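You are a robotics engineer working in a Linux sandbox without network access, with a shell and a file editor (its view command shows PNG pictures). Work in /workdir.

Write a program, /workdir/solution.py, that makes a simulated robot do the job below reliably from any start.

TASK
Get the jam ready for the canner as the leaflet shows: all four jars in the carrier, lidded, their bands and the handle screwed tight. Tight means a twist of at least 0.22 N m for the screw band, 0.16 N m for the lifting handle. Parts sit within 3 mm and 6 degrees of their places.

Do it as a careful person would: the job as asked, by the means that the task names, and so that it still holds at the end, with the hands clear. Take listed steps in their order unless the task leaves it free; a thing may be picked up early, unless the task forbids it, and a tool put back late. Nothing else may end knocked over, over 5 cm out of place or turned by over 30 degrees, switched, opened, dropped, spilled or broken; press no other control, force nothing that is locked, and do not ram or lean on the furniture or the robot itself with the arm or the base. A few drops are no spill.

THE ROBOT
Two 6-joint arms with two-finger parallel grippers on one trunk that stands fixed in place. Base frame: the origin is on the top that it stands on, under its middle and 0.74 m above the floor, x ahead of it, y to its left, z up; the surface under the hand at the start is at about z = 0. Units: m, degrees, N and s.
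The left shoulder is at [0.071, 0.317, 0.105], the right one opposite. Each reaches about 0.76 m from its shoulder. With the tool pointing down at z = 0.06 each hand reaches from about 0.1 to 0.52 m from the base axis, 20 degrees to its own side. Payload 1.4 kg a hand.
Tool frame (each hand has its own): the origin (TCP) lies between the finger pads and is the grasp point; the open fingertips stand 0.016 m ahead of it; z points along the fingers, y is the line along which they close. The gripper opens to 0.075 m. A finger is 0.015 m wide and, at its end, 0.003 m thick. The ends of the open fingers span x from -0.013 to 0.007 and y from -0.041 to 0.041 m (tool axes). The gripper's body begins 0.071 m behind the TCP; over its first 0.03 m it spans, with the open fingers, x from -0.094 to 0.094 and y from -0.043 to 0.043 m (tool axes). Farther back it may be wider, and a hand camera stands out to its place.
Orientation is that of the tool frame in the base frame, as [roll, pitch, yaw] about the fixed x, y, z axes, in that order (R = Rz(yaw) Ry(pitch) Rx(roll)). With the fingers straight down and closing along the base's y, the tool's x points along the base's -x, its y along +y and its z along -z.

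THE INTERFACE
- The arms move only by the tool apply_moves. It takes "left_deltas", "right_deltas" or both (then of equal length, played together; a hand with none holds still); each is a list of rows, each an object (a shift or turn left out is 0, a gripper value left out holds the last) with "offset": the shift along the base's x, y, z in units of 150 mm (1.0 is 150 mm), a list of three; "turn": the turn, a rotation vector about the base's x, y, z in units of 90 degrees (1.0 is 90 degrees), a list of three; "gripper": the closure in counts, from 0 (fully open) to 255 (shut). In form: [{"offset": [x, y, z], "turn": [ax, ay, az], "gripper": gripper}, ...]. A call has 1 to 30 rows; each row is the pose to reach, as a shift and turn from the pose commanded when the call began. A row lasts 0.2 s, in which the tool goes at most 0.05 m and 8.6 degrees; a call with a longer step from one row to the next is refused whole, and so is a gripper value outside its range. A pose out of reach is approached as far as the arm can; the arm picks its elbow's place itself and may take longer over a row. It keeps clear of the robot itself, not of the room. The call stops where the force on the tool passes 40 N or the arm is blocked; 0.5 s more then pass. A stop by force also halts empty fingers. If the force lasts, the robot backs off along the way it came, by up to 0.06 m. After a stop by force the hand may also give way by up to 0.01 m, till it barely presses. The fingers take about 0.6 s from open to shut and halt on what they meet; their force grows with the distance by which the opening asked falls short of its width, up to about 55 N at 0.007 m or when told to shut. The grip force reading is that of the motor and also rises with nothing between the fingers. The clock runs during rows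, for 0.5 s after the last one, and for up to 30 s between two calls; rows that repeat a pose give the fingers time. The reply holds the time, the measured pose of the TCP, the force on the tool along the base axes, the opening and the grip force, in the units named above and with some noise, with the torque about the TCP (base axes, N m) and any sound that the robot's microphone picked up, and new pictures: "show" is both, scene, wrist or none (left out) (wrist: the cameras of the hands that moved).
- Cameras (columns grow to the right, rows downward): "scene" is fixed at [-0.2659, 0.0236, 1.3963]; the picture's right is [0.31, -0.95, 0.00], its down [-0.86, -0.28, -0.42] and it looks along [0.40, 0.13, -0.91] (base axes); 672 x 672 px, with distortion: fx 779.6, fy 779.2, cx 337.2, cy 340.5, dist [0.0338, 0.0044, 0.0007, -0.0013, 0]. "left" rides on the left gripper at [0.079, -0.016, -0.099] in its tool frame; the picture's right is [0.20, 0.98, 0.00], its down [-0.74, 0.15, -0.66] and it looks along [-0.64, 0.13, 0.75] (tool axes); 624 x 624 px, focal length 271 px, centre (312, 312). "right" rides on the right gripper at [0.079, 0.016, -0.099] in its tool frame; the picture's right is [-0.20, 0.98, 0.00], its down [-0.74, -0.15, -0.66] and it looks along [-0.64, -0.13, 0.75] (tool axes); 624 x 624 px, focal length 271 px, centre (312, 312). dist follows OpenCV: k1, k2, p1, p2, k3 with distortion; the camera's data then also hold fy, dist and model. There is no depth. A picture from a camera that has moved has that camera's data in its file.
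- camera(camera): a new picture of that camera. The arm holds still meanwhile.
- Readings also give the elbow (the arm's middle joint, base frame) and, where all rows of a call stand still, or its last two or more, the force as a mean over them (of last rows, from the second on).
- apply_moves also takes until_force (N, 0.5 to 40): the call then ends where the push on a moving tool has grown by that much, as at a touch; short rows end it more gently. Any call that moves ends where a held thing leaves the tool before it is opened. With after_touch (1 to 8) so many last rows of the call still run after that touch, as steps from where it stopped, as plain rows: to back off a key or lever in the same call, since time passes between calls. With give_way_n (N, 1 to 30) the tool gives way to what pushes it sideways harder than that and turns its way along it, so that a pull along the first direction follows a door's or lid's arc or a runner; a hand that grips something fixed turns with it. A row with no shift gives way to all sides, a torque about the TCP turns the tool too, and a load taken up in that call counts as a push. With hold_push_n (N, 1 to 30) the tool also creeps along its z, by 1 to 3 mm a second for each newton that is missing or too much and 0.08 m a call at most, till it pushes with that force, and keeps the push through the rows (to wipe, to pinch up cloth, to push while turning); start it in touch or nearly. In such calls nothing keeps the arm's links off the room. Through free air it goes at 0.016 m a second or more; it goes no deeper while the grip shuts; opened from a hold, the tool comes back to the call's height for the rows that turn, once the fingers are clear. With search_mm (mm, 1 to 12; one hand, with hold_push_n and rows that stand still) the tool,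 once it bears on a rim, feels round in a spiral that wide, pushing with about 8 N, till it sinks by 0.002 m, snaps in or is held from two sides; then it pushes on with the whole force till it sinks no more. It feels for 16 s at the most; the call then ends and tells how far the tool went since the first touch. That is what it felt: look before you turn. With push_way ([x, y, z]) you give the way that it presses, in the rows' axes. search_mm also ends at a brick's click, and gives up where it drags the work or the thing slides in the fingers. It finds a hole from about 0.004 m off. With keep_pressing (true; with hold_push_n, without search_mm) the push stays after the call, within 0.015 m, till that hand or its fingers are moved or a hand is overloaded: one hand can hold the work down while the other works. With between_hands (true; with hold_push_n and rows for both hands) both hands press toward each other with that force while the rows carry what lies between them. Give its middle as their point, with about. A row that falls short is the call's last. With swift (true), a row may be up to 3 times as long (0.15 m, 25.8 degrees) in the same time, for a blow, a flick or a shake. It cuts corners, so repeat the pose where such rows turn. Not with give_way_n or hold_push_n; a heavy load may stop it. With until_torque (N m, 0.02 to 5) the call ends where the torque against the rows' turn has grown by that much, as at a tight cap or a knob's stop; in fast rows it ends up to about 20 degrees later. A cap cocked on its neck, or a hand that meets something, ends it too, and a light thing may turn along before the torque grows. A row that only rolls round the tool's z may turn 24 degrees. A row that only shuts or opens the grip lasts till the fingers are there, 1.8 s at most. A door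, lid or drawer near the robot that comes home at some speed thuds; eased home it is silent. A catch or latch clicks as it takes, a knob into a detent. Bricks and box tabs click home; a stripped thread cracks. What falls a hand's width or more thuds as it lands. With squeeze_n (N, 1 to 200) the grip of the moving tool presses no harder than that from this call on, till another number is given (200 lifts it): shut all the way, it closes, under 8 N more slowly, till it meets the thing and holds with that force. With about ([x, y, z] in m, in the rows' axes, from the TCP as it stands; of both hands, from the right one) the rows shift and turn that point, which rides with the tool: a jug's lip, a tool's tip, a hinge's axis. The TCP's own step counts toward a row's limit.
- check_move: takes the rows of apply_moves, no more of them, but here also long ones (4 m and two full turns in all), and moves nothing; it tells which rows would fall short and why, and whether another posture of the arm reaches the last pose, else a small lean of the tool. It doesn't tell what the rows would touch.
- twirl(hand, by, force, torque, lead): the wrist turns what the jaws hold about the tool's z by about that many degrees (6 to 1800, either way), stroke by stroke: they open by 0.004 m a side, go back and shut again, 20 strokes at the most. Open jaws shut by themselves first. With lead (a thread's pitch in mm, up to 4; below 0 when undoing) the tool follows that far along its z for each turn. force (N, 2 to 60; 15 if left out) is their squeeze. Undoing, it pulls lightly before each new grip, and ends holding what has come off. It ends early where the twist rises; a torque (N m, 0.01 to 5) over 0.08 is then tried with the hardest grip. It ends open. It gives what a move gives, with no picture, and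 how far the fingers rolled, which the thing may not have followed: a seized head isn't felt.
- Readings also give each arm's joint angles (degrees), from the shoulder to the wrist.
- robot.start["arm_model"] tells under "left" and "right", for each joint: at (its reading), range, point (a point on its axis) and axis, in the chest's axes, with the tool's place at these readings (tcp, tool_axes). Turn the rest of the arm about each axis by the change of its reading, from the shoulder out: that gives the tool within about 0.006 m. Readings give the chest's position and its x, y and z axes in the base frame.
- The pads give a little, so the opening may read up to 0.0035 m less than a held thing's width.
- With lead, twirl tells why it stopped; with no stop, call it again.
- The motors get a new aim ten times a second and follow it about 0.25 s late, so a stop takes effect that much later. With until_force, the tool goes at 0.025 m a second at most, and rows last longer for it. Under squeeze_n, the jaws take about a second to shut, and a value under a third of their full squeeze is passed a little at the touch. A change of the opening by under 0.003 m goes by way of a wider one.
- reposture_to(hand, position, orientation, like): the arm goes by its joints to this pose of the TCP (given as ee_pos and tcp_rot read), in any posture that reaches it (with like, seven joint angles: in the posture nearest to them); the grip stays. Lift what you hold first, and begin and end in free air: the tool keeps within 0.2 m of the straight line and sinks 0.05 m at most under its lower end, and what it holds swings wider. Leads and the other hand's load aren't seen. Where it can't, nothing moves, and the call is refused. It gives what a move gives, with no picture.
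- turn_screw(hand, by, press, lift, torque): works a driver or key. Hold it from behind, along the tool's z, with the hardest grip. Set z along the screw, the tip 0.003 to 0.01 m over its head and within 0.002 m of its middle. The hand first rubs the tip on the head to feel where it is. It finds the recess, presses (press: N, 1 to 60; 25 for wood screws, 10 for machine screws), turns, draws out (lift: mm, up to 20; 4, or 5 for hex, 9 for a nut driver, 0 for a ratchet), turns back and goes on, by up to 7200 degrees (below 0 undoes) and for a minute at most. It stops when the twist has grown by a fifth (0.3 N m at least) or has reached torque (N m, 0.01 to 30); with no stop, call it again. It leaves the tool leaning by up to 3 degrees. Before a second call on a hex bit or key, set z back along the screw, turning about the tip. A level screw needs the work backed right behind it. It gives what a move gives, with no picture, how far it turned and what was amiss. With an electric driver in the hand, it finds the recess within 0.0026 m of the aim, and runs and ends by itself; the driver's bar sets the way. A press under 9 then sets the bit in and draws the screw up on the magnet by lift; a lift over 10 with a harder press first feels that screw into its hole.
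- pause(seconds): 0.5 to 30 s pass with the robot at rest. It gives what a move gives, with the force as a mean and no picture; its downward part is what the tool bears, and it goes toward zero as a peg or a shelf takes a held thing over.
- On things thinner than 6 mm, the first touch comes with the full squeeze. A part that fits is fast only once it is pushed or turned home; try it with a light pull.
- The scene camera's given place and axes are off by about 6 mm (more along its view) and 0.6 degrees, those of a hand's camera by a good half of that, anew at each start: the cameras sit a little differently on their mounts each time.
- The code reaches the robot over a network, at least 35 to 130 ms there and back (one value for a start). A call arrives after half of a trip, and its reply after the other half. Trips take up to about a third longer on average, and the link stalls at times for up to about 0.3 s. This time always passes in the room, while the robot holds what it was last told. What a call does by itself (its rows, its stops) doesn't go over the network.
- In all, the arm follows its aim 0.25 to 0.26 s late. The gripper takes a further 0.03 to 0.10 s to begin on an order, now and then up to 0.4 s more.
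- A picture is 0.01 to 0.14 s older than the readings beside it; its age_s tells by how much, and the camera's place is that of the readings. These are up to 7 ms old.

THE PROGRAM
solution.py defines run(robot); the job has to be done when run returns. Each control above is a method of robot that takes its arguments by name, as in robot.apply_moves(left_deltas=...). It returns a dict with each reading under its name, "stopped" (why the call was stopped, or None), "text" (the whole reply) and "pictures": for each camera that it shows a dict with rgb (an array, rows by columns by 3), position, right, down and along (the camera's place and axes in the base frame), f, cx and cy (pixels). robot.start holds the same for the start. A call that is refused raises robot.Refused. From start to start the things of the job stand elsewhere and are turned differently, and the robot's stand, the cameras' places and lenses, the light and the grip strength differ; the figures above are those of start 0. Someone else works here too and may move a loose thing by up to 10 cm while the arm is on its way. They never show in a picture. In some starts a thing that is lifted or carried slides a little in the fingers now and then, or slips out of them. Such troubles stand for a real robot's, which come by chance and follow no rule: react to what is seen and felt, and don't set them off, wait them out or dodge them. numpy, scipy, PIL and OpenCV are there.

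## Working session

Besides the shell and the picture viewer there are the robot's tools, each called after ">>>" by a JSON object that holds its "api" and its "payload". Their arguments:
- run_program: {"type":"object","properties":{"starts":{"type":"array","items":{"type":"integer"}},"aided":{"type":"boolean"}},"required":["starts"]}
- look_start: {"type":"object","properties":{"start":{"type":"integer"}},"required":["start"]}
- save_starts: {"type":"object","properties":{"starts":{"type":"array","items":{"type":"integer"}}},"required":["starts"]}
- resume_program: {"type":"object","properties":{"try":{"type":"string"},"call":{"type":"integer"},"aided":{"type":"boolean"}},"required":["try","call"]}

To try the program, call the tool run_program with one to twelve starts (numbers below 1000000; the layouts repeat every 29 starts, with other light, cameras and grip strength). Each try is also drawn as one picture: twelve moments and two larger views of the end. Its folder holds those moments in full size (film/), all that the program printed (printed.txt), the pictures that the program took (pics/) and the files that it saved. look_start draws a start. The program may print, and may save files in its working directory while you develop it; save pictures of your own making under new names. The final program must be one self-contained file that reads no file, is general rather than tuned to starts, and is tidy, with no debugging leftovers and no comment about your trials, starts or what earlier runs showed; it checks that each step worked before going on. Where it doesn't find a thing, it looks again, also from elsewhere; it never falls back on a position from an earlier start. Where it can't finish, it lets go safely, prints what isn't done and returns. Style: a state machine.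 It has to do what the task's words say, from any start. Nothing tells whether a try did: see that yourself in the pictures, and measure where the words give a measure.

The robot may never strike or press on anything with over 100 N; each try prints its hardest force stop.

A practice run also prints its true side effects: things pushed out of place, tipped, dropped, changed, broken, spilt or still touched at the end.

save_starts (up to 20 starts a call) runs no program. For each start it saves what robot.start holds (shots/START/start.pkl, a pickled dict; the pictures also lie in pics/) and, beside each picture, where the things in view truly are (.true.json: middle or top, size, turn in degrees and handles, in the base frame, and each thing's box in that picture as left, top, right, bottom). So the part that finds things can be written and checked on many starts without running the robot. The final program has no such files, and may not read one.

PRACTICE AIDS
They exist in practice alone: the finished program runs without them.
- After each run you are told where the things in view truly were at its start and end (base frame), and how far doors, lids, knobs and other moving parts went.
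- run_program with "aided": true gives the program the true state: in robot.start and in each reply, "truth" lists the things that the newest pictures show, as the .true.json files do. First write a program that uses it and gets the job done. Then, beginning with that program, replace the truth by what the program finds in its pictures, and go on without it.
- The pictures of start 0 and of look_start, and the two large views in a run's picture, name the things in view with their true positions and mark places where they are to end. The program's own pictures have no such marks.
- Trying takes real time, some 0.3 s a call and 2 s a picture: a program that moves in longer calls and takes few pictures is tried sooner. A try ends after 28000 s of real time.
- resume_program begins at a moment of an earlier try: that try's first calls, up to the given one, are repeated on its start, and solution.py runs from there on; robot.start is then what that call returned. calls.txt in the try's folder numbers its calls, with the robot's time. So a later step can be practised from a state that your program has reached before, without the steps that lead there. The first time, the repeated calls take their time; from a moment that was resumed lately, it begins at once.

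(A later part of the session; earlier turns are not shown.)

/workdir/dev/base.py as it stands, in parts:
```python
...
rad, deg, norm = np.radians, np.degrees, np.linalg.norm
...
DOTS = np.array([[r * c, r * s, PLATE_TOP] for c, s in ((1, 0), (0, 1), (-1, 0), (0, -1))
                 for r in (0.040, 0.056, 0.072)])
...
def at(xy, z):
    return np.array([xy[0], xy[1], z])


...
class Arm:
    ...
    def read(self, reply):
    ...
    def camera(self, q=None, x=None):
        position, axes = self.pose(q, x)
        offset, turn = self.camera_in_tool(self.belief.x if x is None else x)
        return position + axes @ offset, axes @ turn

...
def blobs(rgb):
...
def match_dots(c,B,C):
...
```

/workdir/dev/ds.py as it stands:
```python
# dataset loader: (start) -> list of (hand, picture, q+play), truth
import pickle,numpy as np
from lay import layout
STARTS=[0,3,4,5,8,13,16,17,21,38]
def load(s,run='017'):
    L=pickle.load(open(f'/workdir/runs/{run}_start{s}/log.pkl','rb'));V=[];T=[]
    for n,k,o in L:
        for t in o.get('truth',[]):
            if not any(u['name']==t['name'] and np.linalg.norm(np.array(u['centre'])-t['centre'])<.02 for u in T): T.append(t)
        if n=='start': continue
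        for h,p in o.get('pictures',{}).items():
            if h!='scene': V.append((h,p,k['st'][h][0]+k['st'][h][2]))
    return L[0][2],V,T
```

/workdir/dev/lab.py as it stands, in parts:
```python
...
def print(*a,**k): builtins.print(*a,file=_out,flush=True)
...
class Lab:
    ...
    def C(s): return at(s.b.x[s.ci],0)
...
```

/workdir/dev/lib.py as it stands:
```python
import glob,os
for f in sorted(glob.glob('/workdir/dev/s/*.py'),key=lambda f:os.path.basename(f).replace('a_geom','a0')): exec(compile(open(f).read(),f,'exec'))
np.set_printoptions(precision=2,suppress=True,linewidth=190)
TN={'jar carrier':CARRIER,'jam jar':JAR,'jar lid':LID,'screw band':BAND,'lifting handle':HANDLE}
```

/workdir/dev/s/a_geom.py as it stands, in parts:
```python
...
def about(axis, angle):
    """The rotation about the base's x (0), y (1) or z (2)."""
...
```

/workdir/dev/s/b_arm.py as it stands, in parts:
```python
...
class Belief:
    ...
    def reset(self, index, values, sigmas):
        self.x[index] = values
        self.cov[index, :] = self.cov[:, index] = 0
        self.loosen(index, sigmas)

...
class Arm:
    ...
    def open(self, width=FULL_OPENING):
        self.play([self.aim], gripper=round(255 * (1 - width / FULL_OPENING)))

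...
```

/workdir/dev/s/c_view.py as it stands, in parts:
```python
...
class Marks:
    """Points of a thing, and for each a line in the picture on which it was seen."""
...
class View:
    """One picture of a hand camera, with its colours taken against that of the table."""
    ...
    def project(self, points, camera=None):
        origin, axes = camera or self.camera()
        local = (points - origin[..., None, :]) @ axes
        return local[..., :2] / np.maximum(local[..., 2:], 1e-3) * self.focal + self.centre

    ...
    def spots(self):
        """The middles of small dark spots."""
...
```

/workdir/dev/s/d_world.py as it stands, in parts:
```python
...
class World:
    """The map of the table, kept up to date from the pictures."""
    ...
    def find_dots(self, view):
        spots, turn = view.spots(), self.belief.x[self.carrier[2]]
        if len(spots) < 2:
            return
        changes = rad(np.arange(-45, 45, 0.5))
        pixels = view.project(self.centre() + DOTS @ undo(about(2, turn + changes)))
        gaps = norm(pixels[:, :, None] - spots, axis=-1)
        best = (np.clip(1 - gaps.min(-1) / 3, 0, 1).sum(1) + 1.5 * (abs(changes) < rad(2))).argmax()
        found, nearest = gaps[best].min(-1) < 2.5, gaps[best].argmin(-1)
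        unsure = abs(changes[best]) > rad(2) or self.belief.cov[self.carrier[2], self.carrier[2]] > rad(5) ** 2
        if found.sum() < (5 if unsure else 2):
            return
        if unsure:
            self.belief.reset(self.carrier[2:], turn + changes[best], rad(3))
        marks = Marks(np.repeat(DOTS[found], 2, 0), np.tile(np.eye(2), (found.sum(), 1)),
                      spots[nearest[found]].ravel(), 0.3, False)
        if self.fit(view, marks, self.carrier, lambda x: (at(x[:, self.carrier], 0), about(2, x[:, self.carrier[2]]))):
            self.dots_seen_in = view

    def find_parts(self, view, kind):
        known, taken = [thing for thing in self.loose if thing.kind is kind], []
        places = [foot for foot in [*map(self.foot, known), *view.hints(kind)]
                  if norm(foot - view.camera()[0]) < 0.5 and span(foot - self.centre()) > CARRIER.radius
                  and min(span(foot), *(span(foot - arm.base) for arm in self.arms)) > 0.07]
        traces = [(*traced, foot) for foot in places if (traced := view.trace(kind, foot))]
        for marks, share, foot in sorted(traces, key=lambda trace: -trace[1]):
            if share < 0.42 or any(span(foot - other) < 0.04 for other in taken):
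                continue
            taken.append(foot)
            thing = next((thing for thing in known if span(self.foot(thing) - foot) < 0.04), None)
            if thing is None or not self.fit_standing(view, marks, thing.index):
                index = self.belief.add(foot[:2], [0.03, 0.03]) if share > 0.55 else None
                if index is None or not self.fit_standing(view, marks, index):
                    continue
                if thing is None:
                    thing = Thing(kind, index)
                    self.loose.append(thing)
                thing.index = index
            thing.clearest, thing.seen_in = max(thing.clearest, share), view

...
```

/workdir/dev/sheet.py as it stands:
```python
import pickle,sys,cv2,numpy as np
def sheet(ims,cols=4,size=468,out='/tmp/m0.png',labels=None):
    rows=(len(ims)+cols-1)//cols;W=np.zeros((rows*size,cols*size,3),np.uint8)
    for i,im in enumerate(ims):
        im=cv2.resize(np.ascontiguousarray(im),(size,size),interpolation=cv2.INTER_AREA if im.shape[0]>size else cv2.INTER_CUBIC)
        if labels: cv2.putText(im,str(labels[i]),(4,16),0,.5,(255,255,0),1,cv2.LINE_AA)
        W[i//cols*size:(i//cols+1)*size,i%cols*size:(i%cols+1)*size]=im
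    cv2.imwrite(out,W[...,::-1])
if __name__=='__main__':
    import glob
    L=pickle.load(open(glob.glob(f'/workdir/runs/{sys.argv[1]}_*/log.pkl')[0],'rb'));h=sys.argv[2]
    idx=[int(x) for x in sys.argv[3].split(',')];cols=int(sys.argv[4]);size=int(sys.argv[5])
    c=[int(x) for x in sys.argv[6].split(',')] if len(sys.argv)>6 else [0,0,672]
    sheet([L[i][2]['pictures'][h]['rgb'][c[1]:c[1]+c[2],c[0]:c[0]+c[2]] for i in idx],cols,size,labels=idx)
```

View /tmp/m0.png

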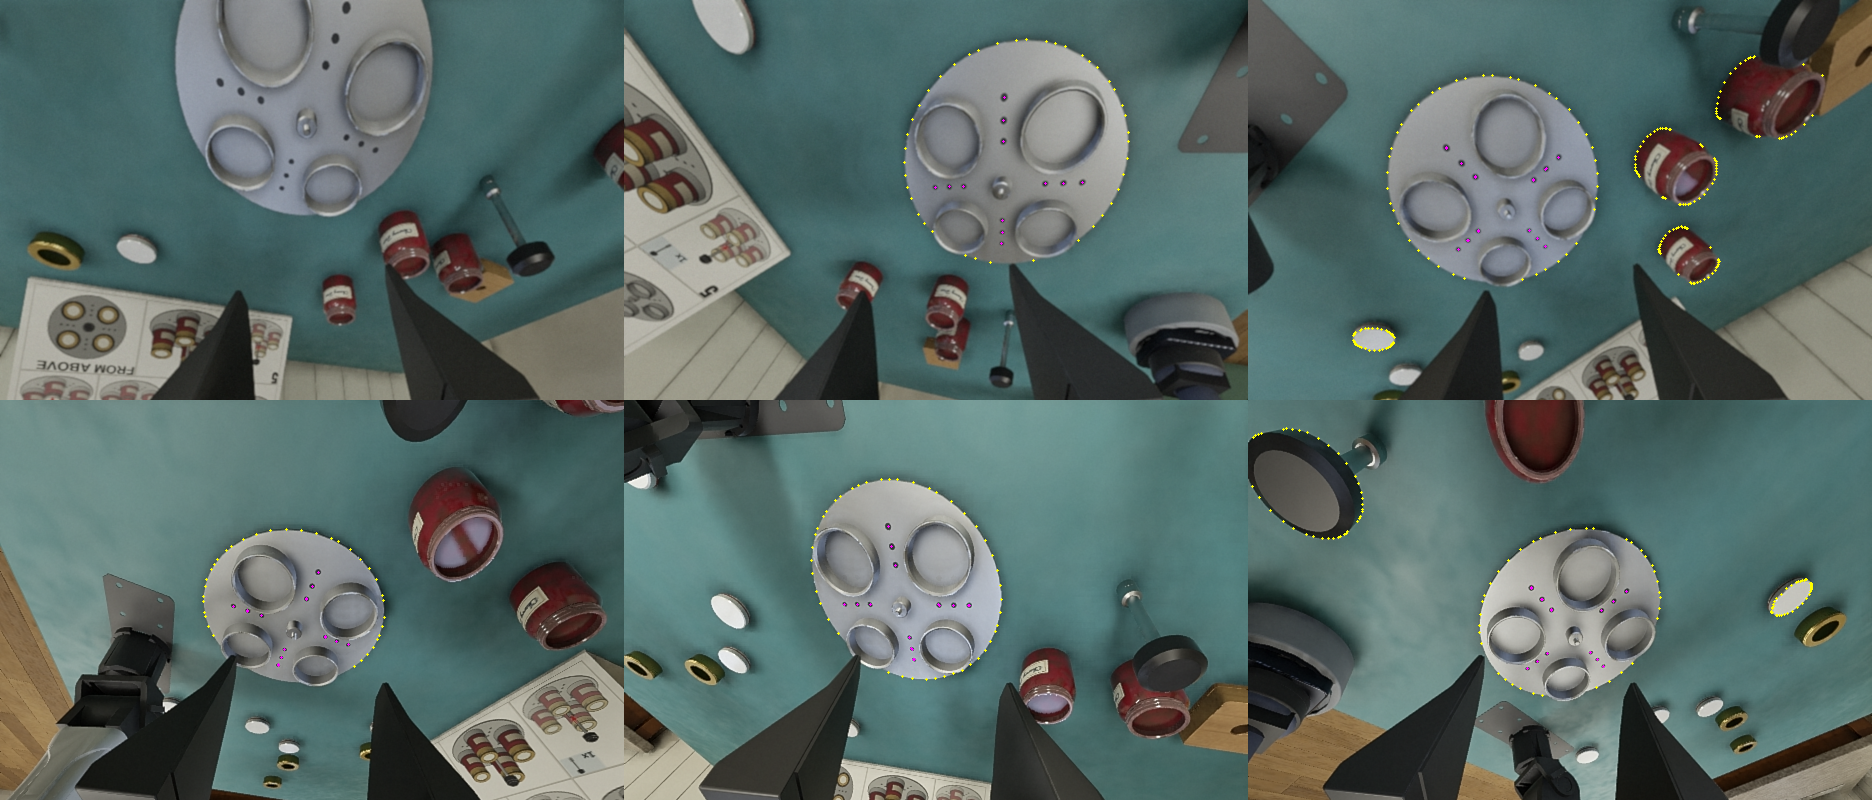

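```bash
cd /workdir/dev; python - <<'E'
import pickle,numpy as np,ds
for s in ds.STARTS:
    L=pickle.load(open(f'/workdir/runs/017_start{s}/log.pkl','rb'));seen={}
    for i,(n,k,o) in enumerate(L):
        for t in o.get('truth',[]): seen.setdefault((t['name'],tuple(t['centre'][:2]),t['yaw']),[]).append(i)
    from collections import Counter
    c=Counter(k[0] for k in seen)
    for n in c:
        if c[n]>(4 if n in('jam jar','jar lid','screw band') else 1): print(s,[(k,v[0],v[-1]) for k,v in seen.items() if k[0]==n])
E
python w2.py 38 11,13,14,2,4,5 >/dev/null
```

```text
(no output)
```

View /tmp/m0.png

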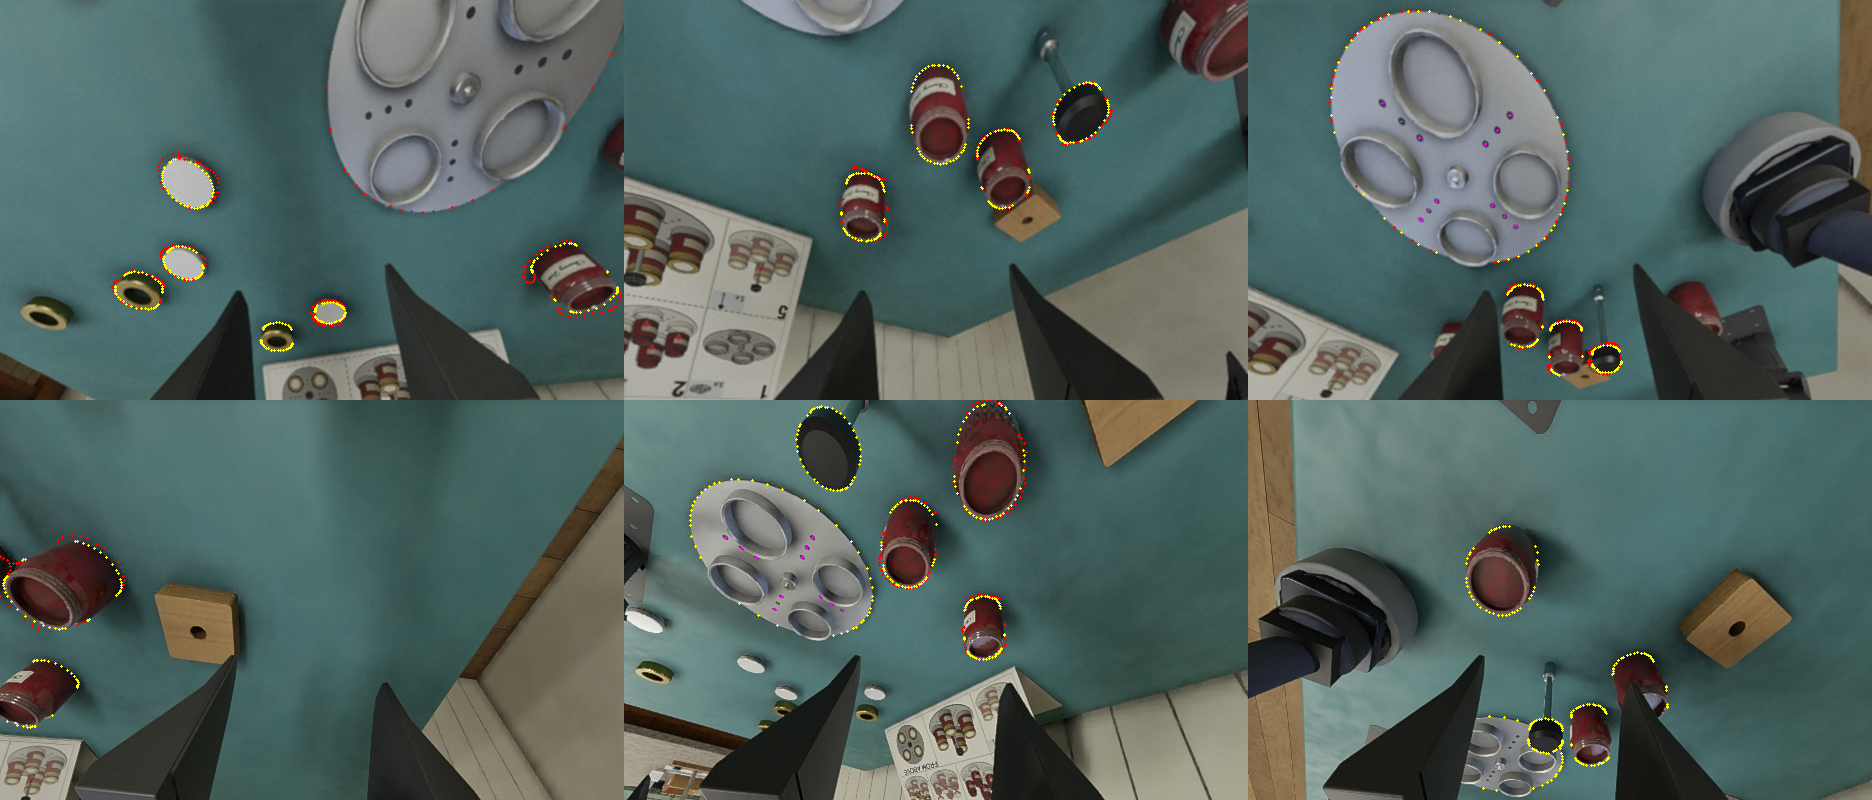

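```bash
cd /workdir/dev; cat > w3.py <<'E'
exec(open('lib.py').read())
import base as B0,ds,pickle,sys,types
from scipy.optimize import least_squares
# batch fit with true carrier, per-view residual pose
for s in ds.STARTS:
    st,V,T=ds.load(s);W=World(types.SimpleNamespace(start=st));cams=pickle.load(open('cams.pkl','rb'))[s]
    c=[t for t in T if t['name']=='jar carrier'][0];C=np.r_[c['centre'][:2],rad(c['yaw'])]
    for a in W.arms:
        M=[]
        for i,(h,p,q) in enumerate(V):
            if h!=a.name: continue
            m=B0.match_dots(cams[i],B0.blobs(p['rgb']),C)
            if m is not None and len(m[0])>=8: a.q=q;M.append((i,View(a,p),m[0]@about(2,C[2]).T+at(C,0),m[1]))
        if len(M)<3: continue
        sig=np.sqrt(np.diag(W.belief.cov)[a.errors]);js=np.array([.0004]*3+[.0015]*3)
        def res(z):
            out=[z]
            for k,(i,v,P,U) in enumerate(M):
                x=W.belief.x.copy();x[a.errors]=z[:15]*sig;x[a.jitter]=z[15+6*k:21+6*k]*js
                out.append(((v.project(P,v.camera(x))-U)/.3).ravel())
            return np.concatenate(out)
        z=least_squares(res,np.zeros(15+6*len(M))).x;e=z[:15]*sig
        print(s,a.name[0],deg(e[:6]),e[6:12]*1e3,deg(e[12:]),'jit',[(m[0],float(norm(z[15+6*k:21+6*k]).round(1))) for k,m in enumerate(M)])
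E
python w3.py
```

```text
0 l [-0.1553 -0.2238 -0.1877  1.3362  0.8601  1.0832] [-1.1361 -0.4366  1.0892  1.0917 -0.0447 -3.3084] [-0.1053  0.0537 -0.016 ] jit [(2, 1.3), (4, 0.6), (5, 0.7), (6, 0.4), (7, 0.5), (8, 0.6)]
0 r [ 0.2443 -0.1515  0.3669 -0.5733 -1.8446  2.5247] [-1.2967 -0.4561 -0.9623  0.8977 -1.467   0.7024] [-0.2855 -0.0082  0.0232] jit [(15, 1.1), (16, 0.8), (17, 0.6)]
3 l [-1.1591 -0.5116  0.2543  3.308   1.9166  0.0708] [ 0.2678 -1.8733 -0.4331 -1.769   0.4352  1.4868] [-0.3488 -0.0992 -0.0255] jit [(5, 1.3), (6, 0.5), (7, 0.7), (8, 0.7)]
4 l [-0.2299 -0.422  -0.1361  0.68    0.7042  3.7432] [-1.5901 -0.4136 -0.1907 -0.5076 -0.0241 -0.114 ] [ 0.109  -0.2634 -0.0295] jit [(2, 1.2), (5, 1.0), (6, 0.3), (7, 0.7), (8, 0.6)]
4 r [ 0.3251  0.2657  0.0736 -0.2947 -0.8189 -0.6971] [-1.486  -0.5118  0.7358  3.8342  0.7579 -1.7678] [-0.1849 -0.248  -0.007 ] jit [(13, 2.9), (15, 1.2), (16, 1.2), (17, 1.0)]
5 l [-0.8461  0.1896 -0.6834 -0.1351  3.674   1.282 ] [-0.175   1.8482 -0.159  -1.5827 -0.2103  0.0475] [-0.1016 -0.1331  0.0212] jit [(4, 1.8), (6, 2.2), (7, 0.3), (8, 0.2)]
5 r [ 0.2783  0.0804 -0.0568  2.0066 -2.3925 -1.5586] [-2.8284 -2.3915  2.7558  2.4516 -1.9212 -3.5981] [ 0.01  -0.163  0.051] jit [(13, 1.4), (15, 1.1), (16, 1.2), (17, 1.1)]
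8 l [-0.9179 -0.2389  0.2795  4.5419  1.5486  0.3895] [-0.7757  0.733  -0.7459  1.3522  0.7669 -1.6024] [ 0.1563 -0.1167 -0.0232] jit [(2, 1.1), (3, 0.9), (6, 1.0), (7, 0.3), (8, 0.5)]
13 l [-0.0561 -0.2754 -0.2518  2.9267 -0.7198  3.4227] [-1.209  -0.5854  0.818   1.2869  1.8003 -3.3079] [-0.1626  0.0064 -0.0898] jit [(2, 0.7), (6, 0.3), (7, 0.5), (8, 0.4)]
16 l [-0.5606 -0.0541  0.1403 -3.4335  0.3358 -1.9322] [-1.9331 -0.7666  1.7426  2.1117  1.8961 -2.2873] [ 0.0933 -0.1632 -0.0587] jit [(4, 2.5), (6, 0.9), (7, 1.3), (8, 1.3)]
16 r [ 0.2681 -0.2195  0.2283  1.2561  0.3207  2.6293] [ 0.9639  0.8151  0.2533 -1.4543 -2.7654 -0.4299] [-0.1664 -0.0219  0.0645] jit [(11, 2.7), (14, 1.2), (15, 0.9), (16, 1.0), (17, 0.7)]
17 r [ 0.4289 -0.0153  0.4495  1.1202 -0.1047 -2.6832] [-0.1176  1.4244  0.9075  2.9488  1.0321 -0.5835] [-0.084   0.1374  0.0168] jit [(13, 0.6), (15, 0.7), (16, 0.4), (17, 0.4)]
21 l [ 0.3934 -0.3485 -0.0195  1.7243 -1.4543  3.6594] [ 0.0018 -2.262   2.4797  4.799  -1.1526 -2.8821] [-0.057   0.168  -0.0354] jit [(2, 1.3), (5, 1.1), (6, 0.8), (7, 0.4), (8, 0.5)]
38 l [-0.1882  0.4616  0.4164  4.0269  0.2047 -3.992 ] [-1.9953 -1.2727 -1.4732 -2.0067  2.1484  0.4991] [ 0.1363 -0.352  -0.04  ] jit [(4, 2.2), (6, 0.6), (7, 1.1), (8, 0.9)]
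38 r [ 0.5198 -0.3956  0.0636  0.6569 -0.8546  0.0736] [ 0.4368  0.8342  1.1979  1.804   1.6072 -1.3073] [ 0.2556  0.1511 -0.0315] jit [(11, 1.7), (14, 1.0), (15, 1.4), (16, 0.6), (17, 0.6)]
```

```bash
cd /workdir/dev; python - <<'E'
p='s/d_world.py';t=open(p).read()
old=t[t.index('        unsure = abs(changes'):t.index('    def find_parts')]
new='''        sure = self.belief.cov[self.carrier[2], self.carrier[2]] < rad(15) ** 2
        marks = Marks(np.repeat(DOTS[found], 2, 0), np.tile(np.eye(2), (found.sum(), 1)),
                      spots[nearest[found]].ravel(), 0.3, False)

        def fit():
            return self.fit(view, marks, self.carrier, lambda x: (at(x[:, self.carrier], 0), about(2, x[:, self.carrier[2]])))

        if sure and found.sum() >= 2 and fit():
            self.dots_seen_in = view
        elif found.sum() >= 5:
            self.belief.reset(self.carrier[2:], turn + changes[best], rad(30))
            self.dots_seen_in = view if fit() else self.dots_seen_in

'''
t=t.replace(old,new);open(p,'w').write(t)
E
python w1.py; python w2.py 17 4,5,13,14,15,17 >/dev/null; cp /tmp/m0.png /tmp/m1.png;python w2.py 5 1,2,3,4,8,13 >/dev/null; python -c "
import cv2,numpy as np
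cv2.imwrite('/tmp/m0.png',np.vstack([cv2.imread('/tmp/m1.png'),cv2.imread('/tmp/m0.png')]))"
```

```text
0 DDDDDD--DDDD----Dc C err [0.18 0.49] -0.4 things [1.15 1.95 3.2 ] miss [('lid', [0.178, -0.282])] extra [] leaf (array([0.58, 0.3 ]), np.float64(2.0)) ([0.673, 0.294], 1.0) 6s
3 DDDDDD--DD-D----Dc C err [-2.14  0.75] 0.0 things [2.79 4.07 8.  ] miss [] extra [] leaf (array([0.59, 0.12]), np.float64(-2.0)) ([0.683, 0.121], -3.0) 6s
4 DDDDDD--D--D----Dc C err [ 0.5  -0.65] -0.0 things [2.75 4.53 5.65] miss [('band', [0.164, -0.315])] extra [] leaf (array([0.49, 0.26]), np.float64(7.0)) ([0.584, 0.252], 6.0) 6s
5 -DDDDD--D-Dc--D-Dc C err [-0.23  0.41] 0.1 things [1.99 2.96 3.39] miss [('handle', [0.26, 0.375])] extra [] leaf (array([0.59, 0.14]), np.float64(2.0)) ([0.68, 0.146], 3.0) 5s
8 DDD-DD--DD-D----DD C err [1.28 0.59] 0.1 things [2.67 3.7  6.18] miss [('lid', [0.154, 0.009])] extra [] leaf (array([0.58, 0.29]), np.float64(-7.0)) ([0.678, 0.28], -8.0) 5s
13 DDDDDc-DDD-D----cc C err [3.3  1.97] -0.9 things [ 5.47 10.2  10.63] miss [] extra [] leaf (array([0.62, 0.25]), np.float64(2.0)) ([0.71, 0.271], 4.0) 5s
16 DDDDDD----DD--D-DD C err [ 0.36 -1.33] -0.1 things [3.31 5.19 5.72] miss [] extra [] leaf (array([ 0.45, -0.09]), np.float64(2.0)) ([0.541, -0.076], 3.0) 6s
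17 DDDDDD-----D----DD C err [ 2.85 -3.06] -0.2 things [5.4  6.95 9.07] miss [] extra [('jar', array([0.44, 0.11]), np.float64(0.6458333333333334))] leaf (array([ 0.54, -0.1 ]), np.float64(5.0)) ([0.63, -0.097], 6.0) 5s
21 DDDDDD--DD-D----cc C err [0.75 0.74] -1.1 things [3.72 6.74 6.77] miss [] extra [] leaf (array([0.58, 0.08]), np.float64(2.0)) ([0.677, 0.083], 3.0) 5s
38 -DDDDD----Dc--D--D C err [ 0.33 -1.31] -0.1 things [ 3.61  8.03 10.18] miss [] extra [] leaf (array([ 0.59, -0.25]), np.float64(2.0)) ([0.684, -0.244], 4.0) 5s
```

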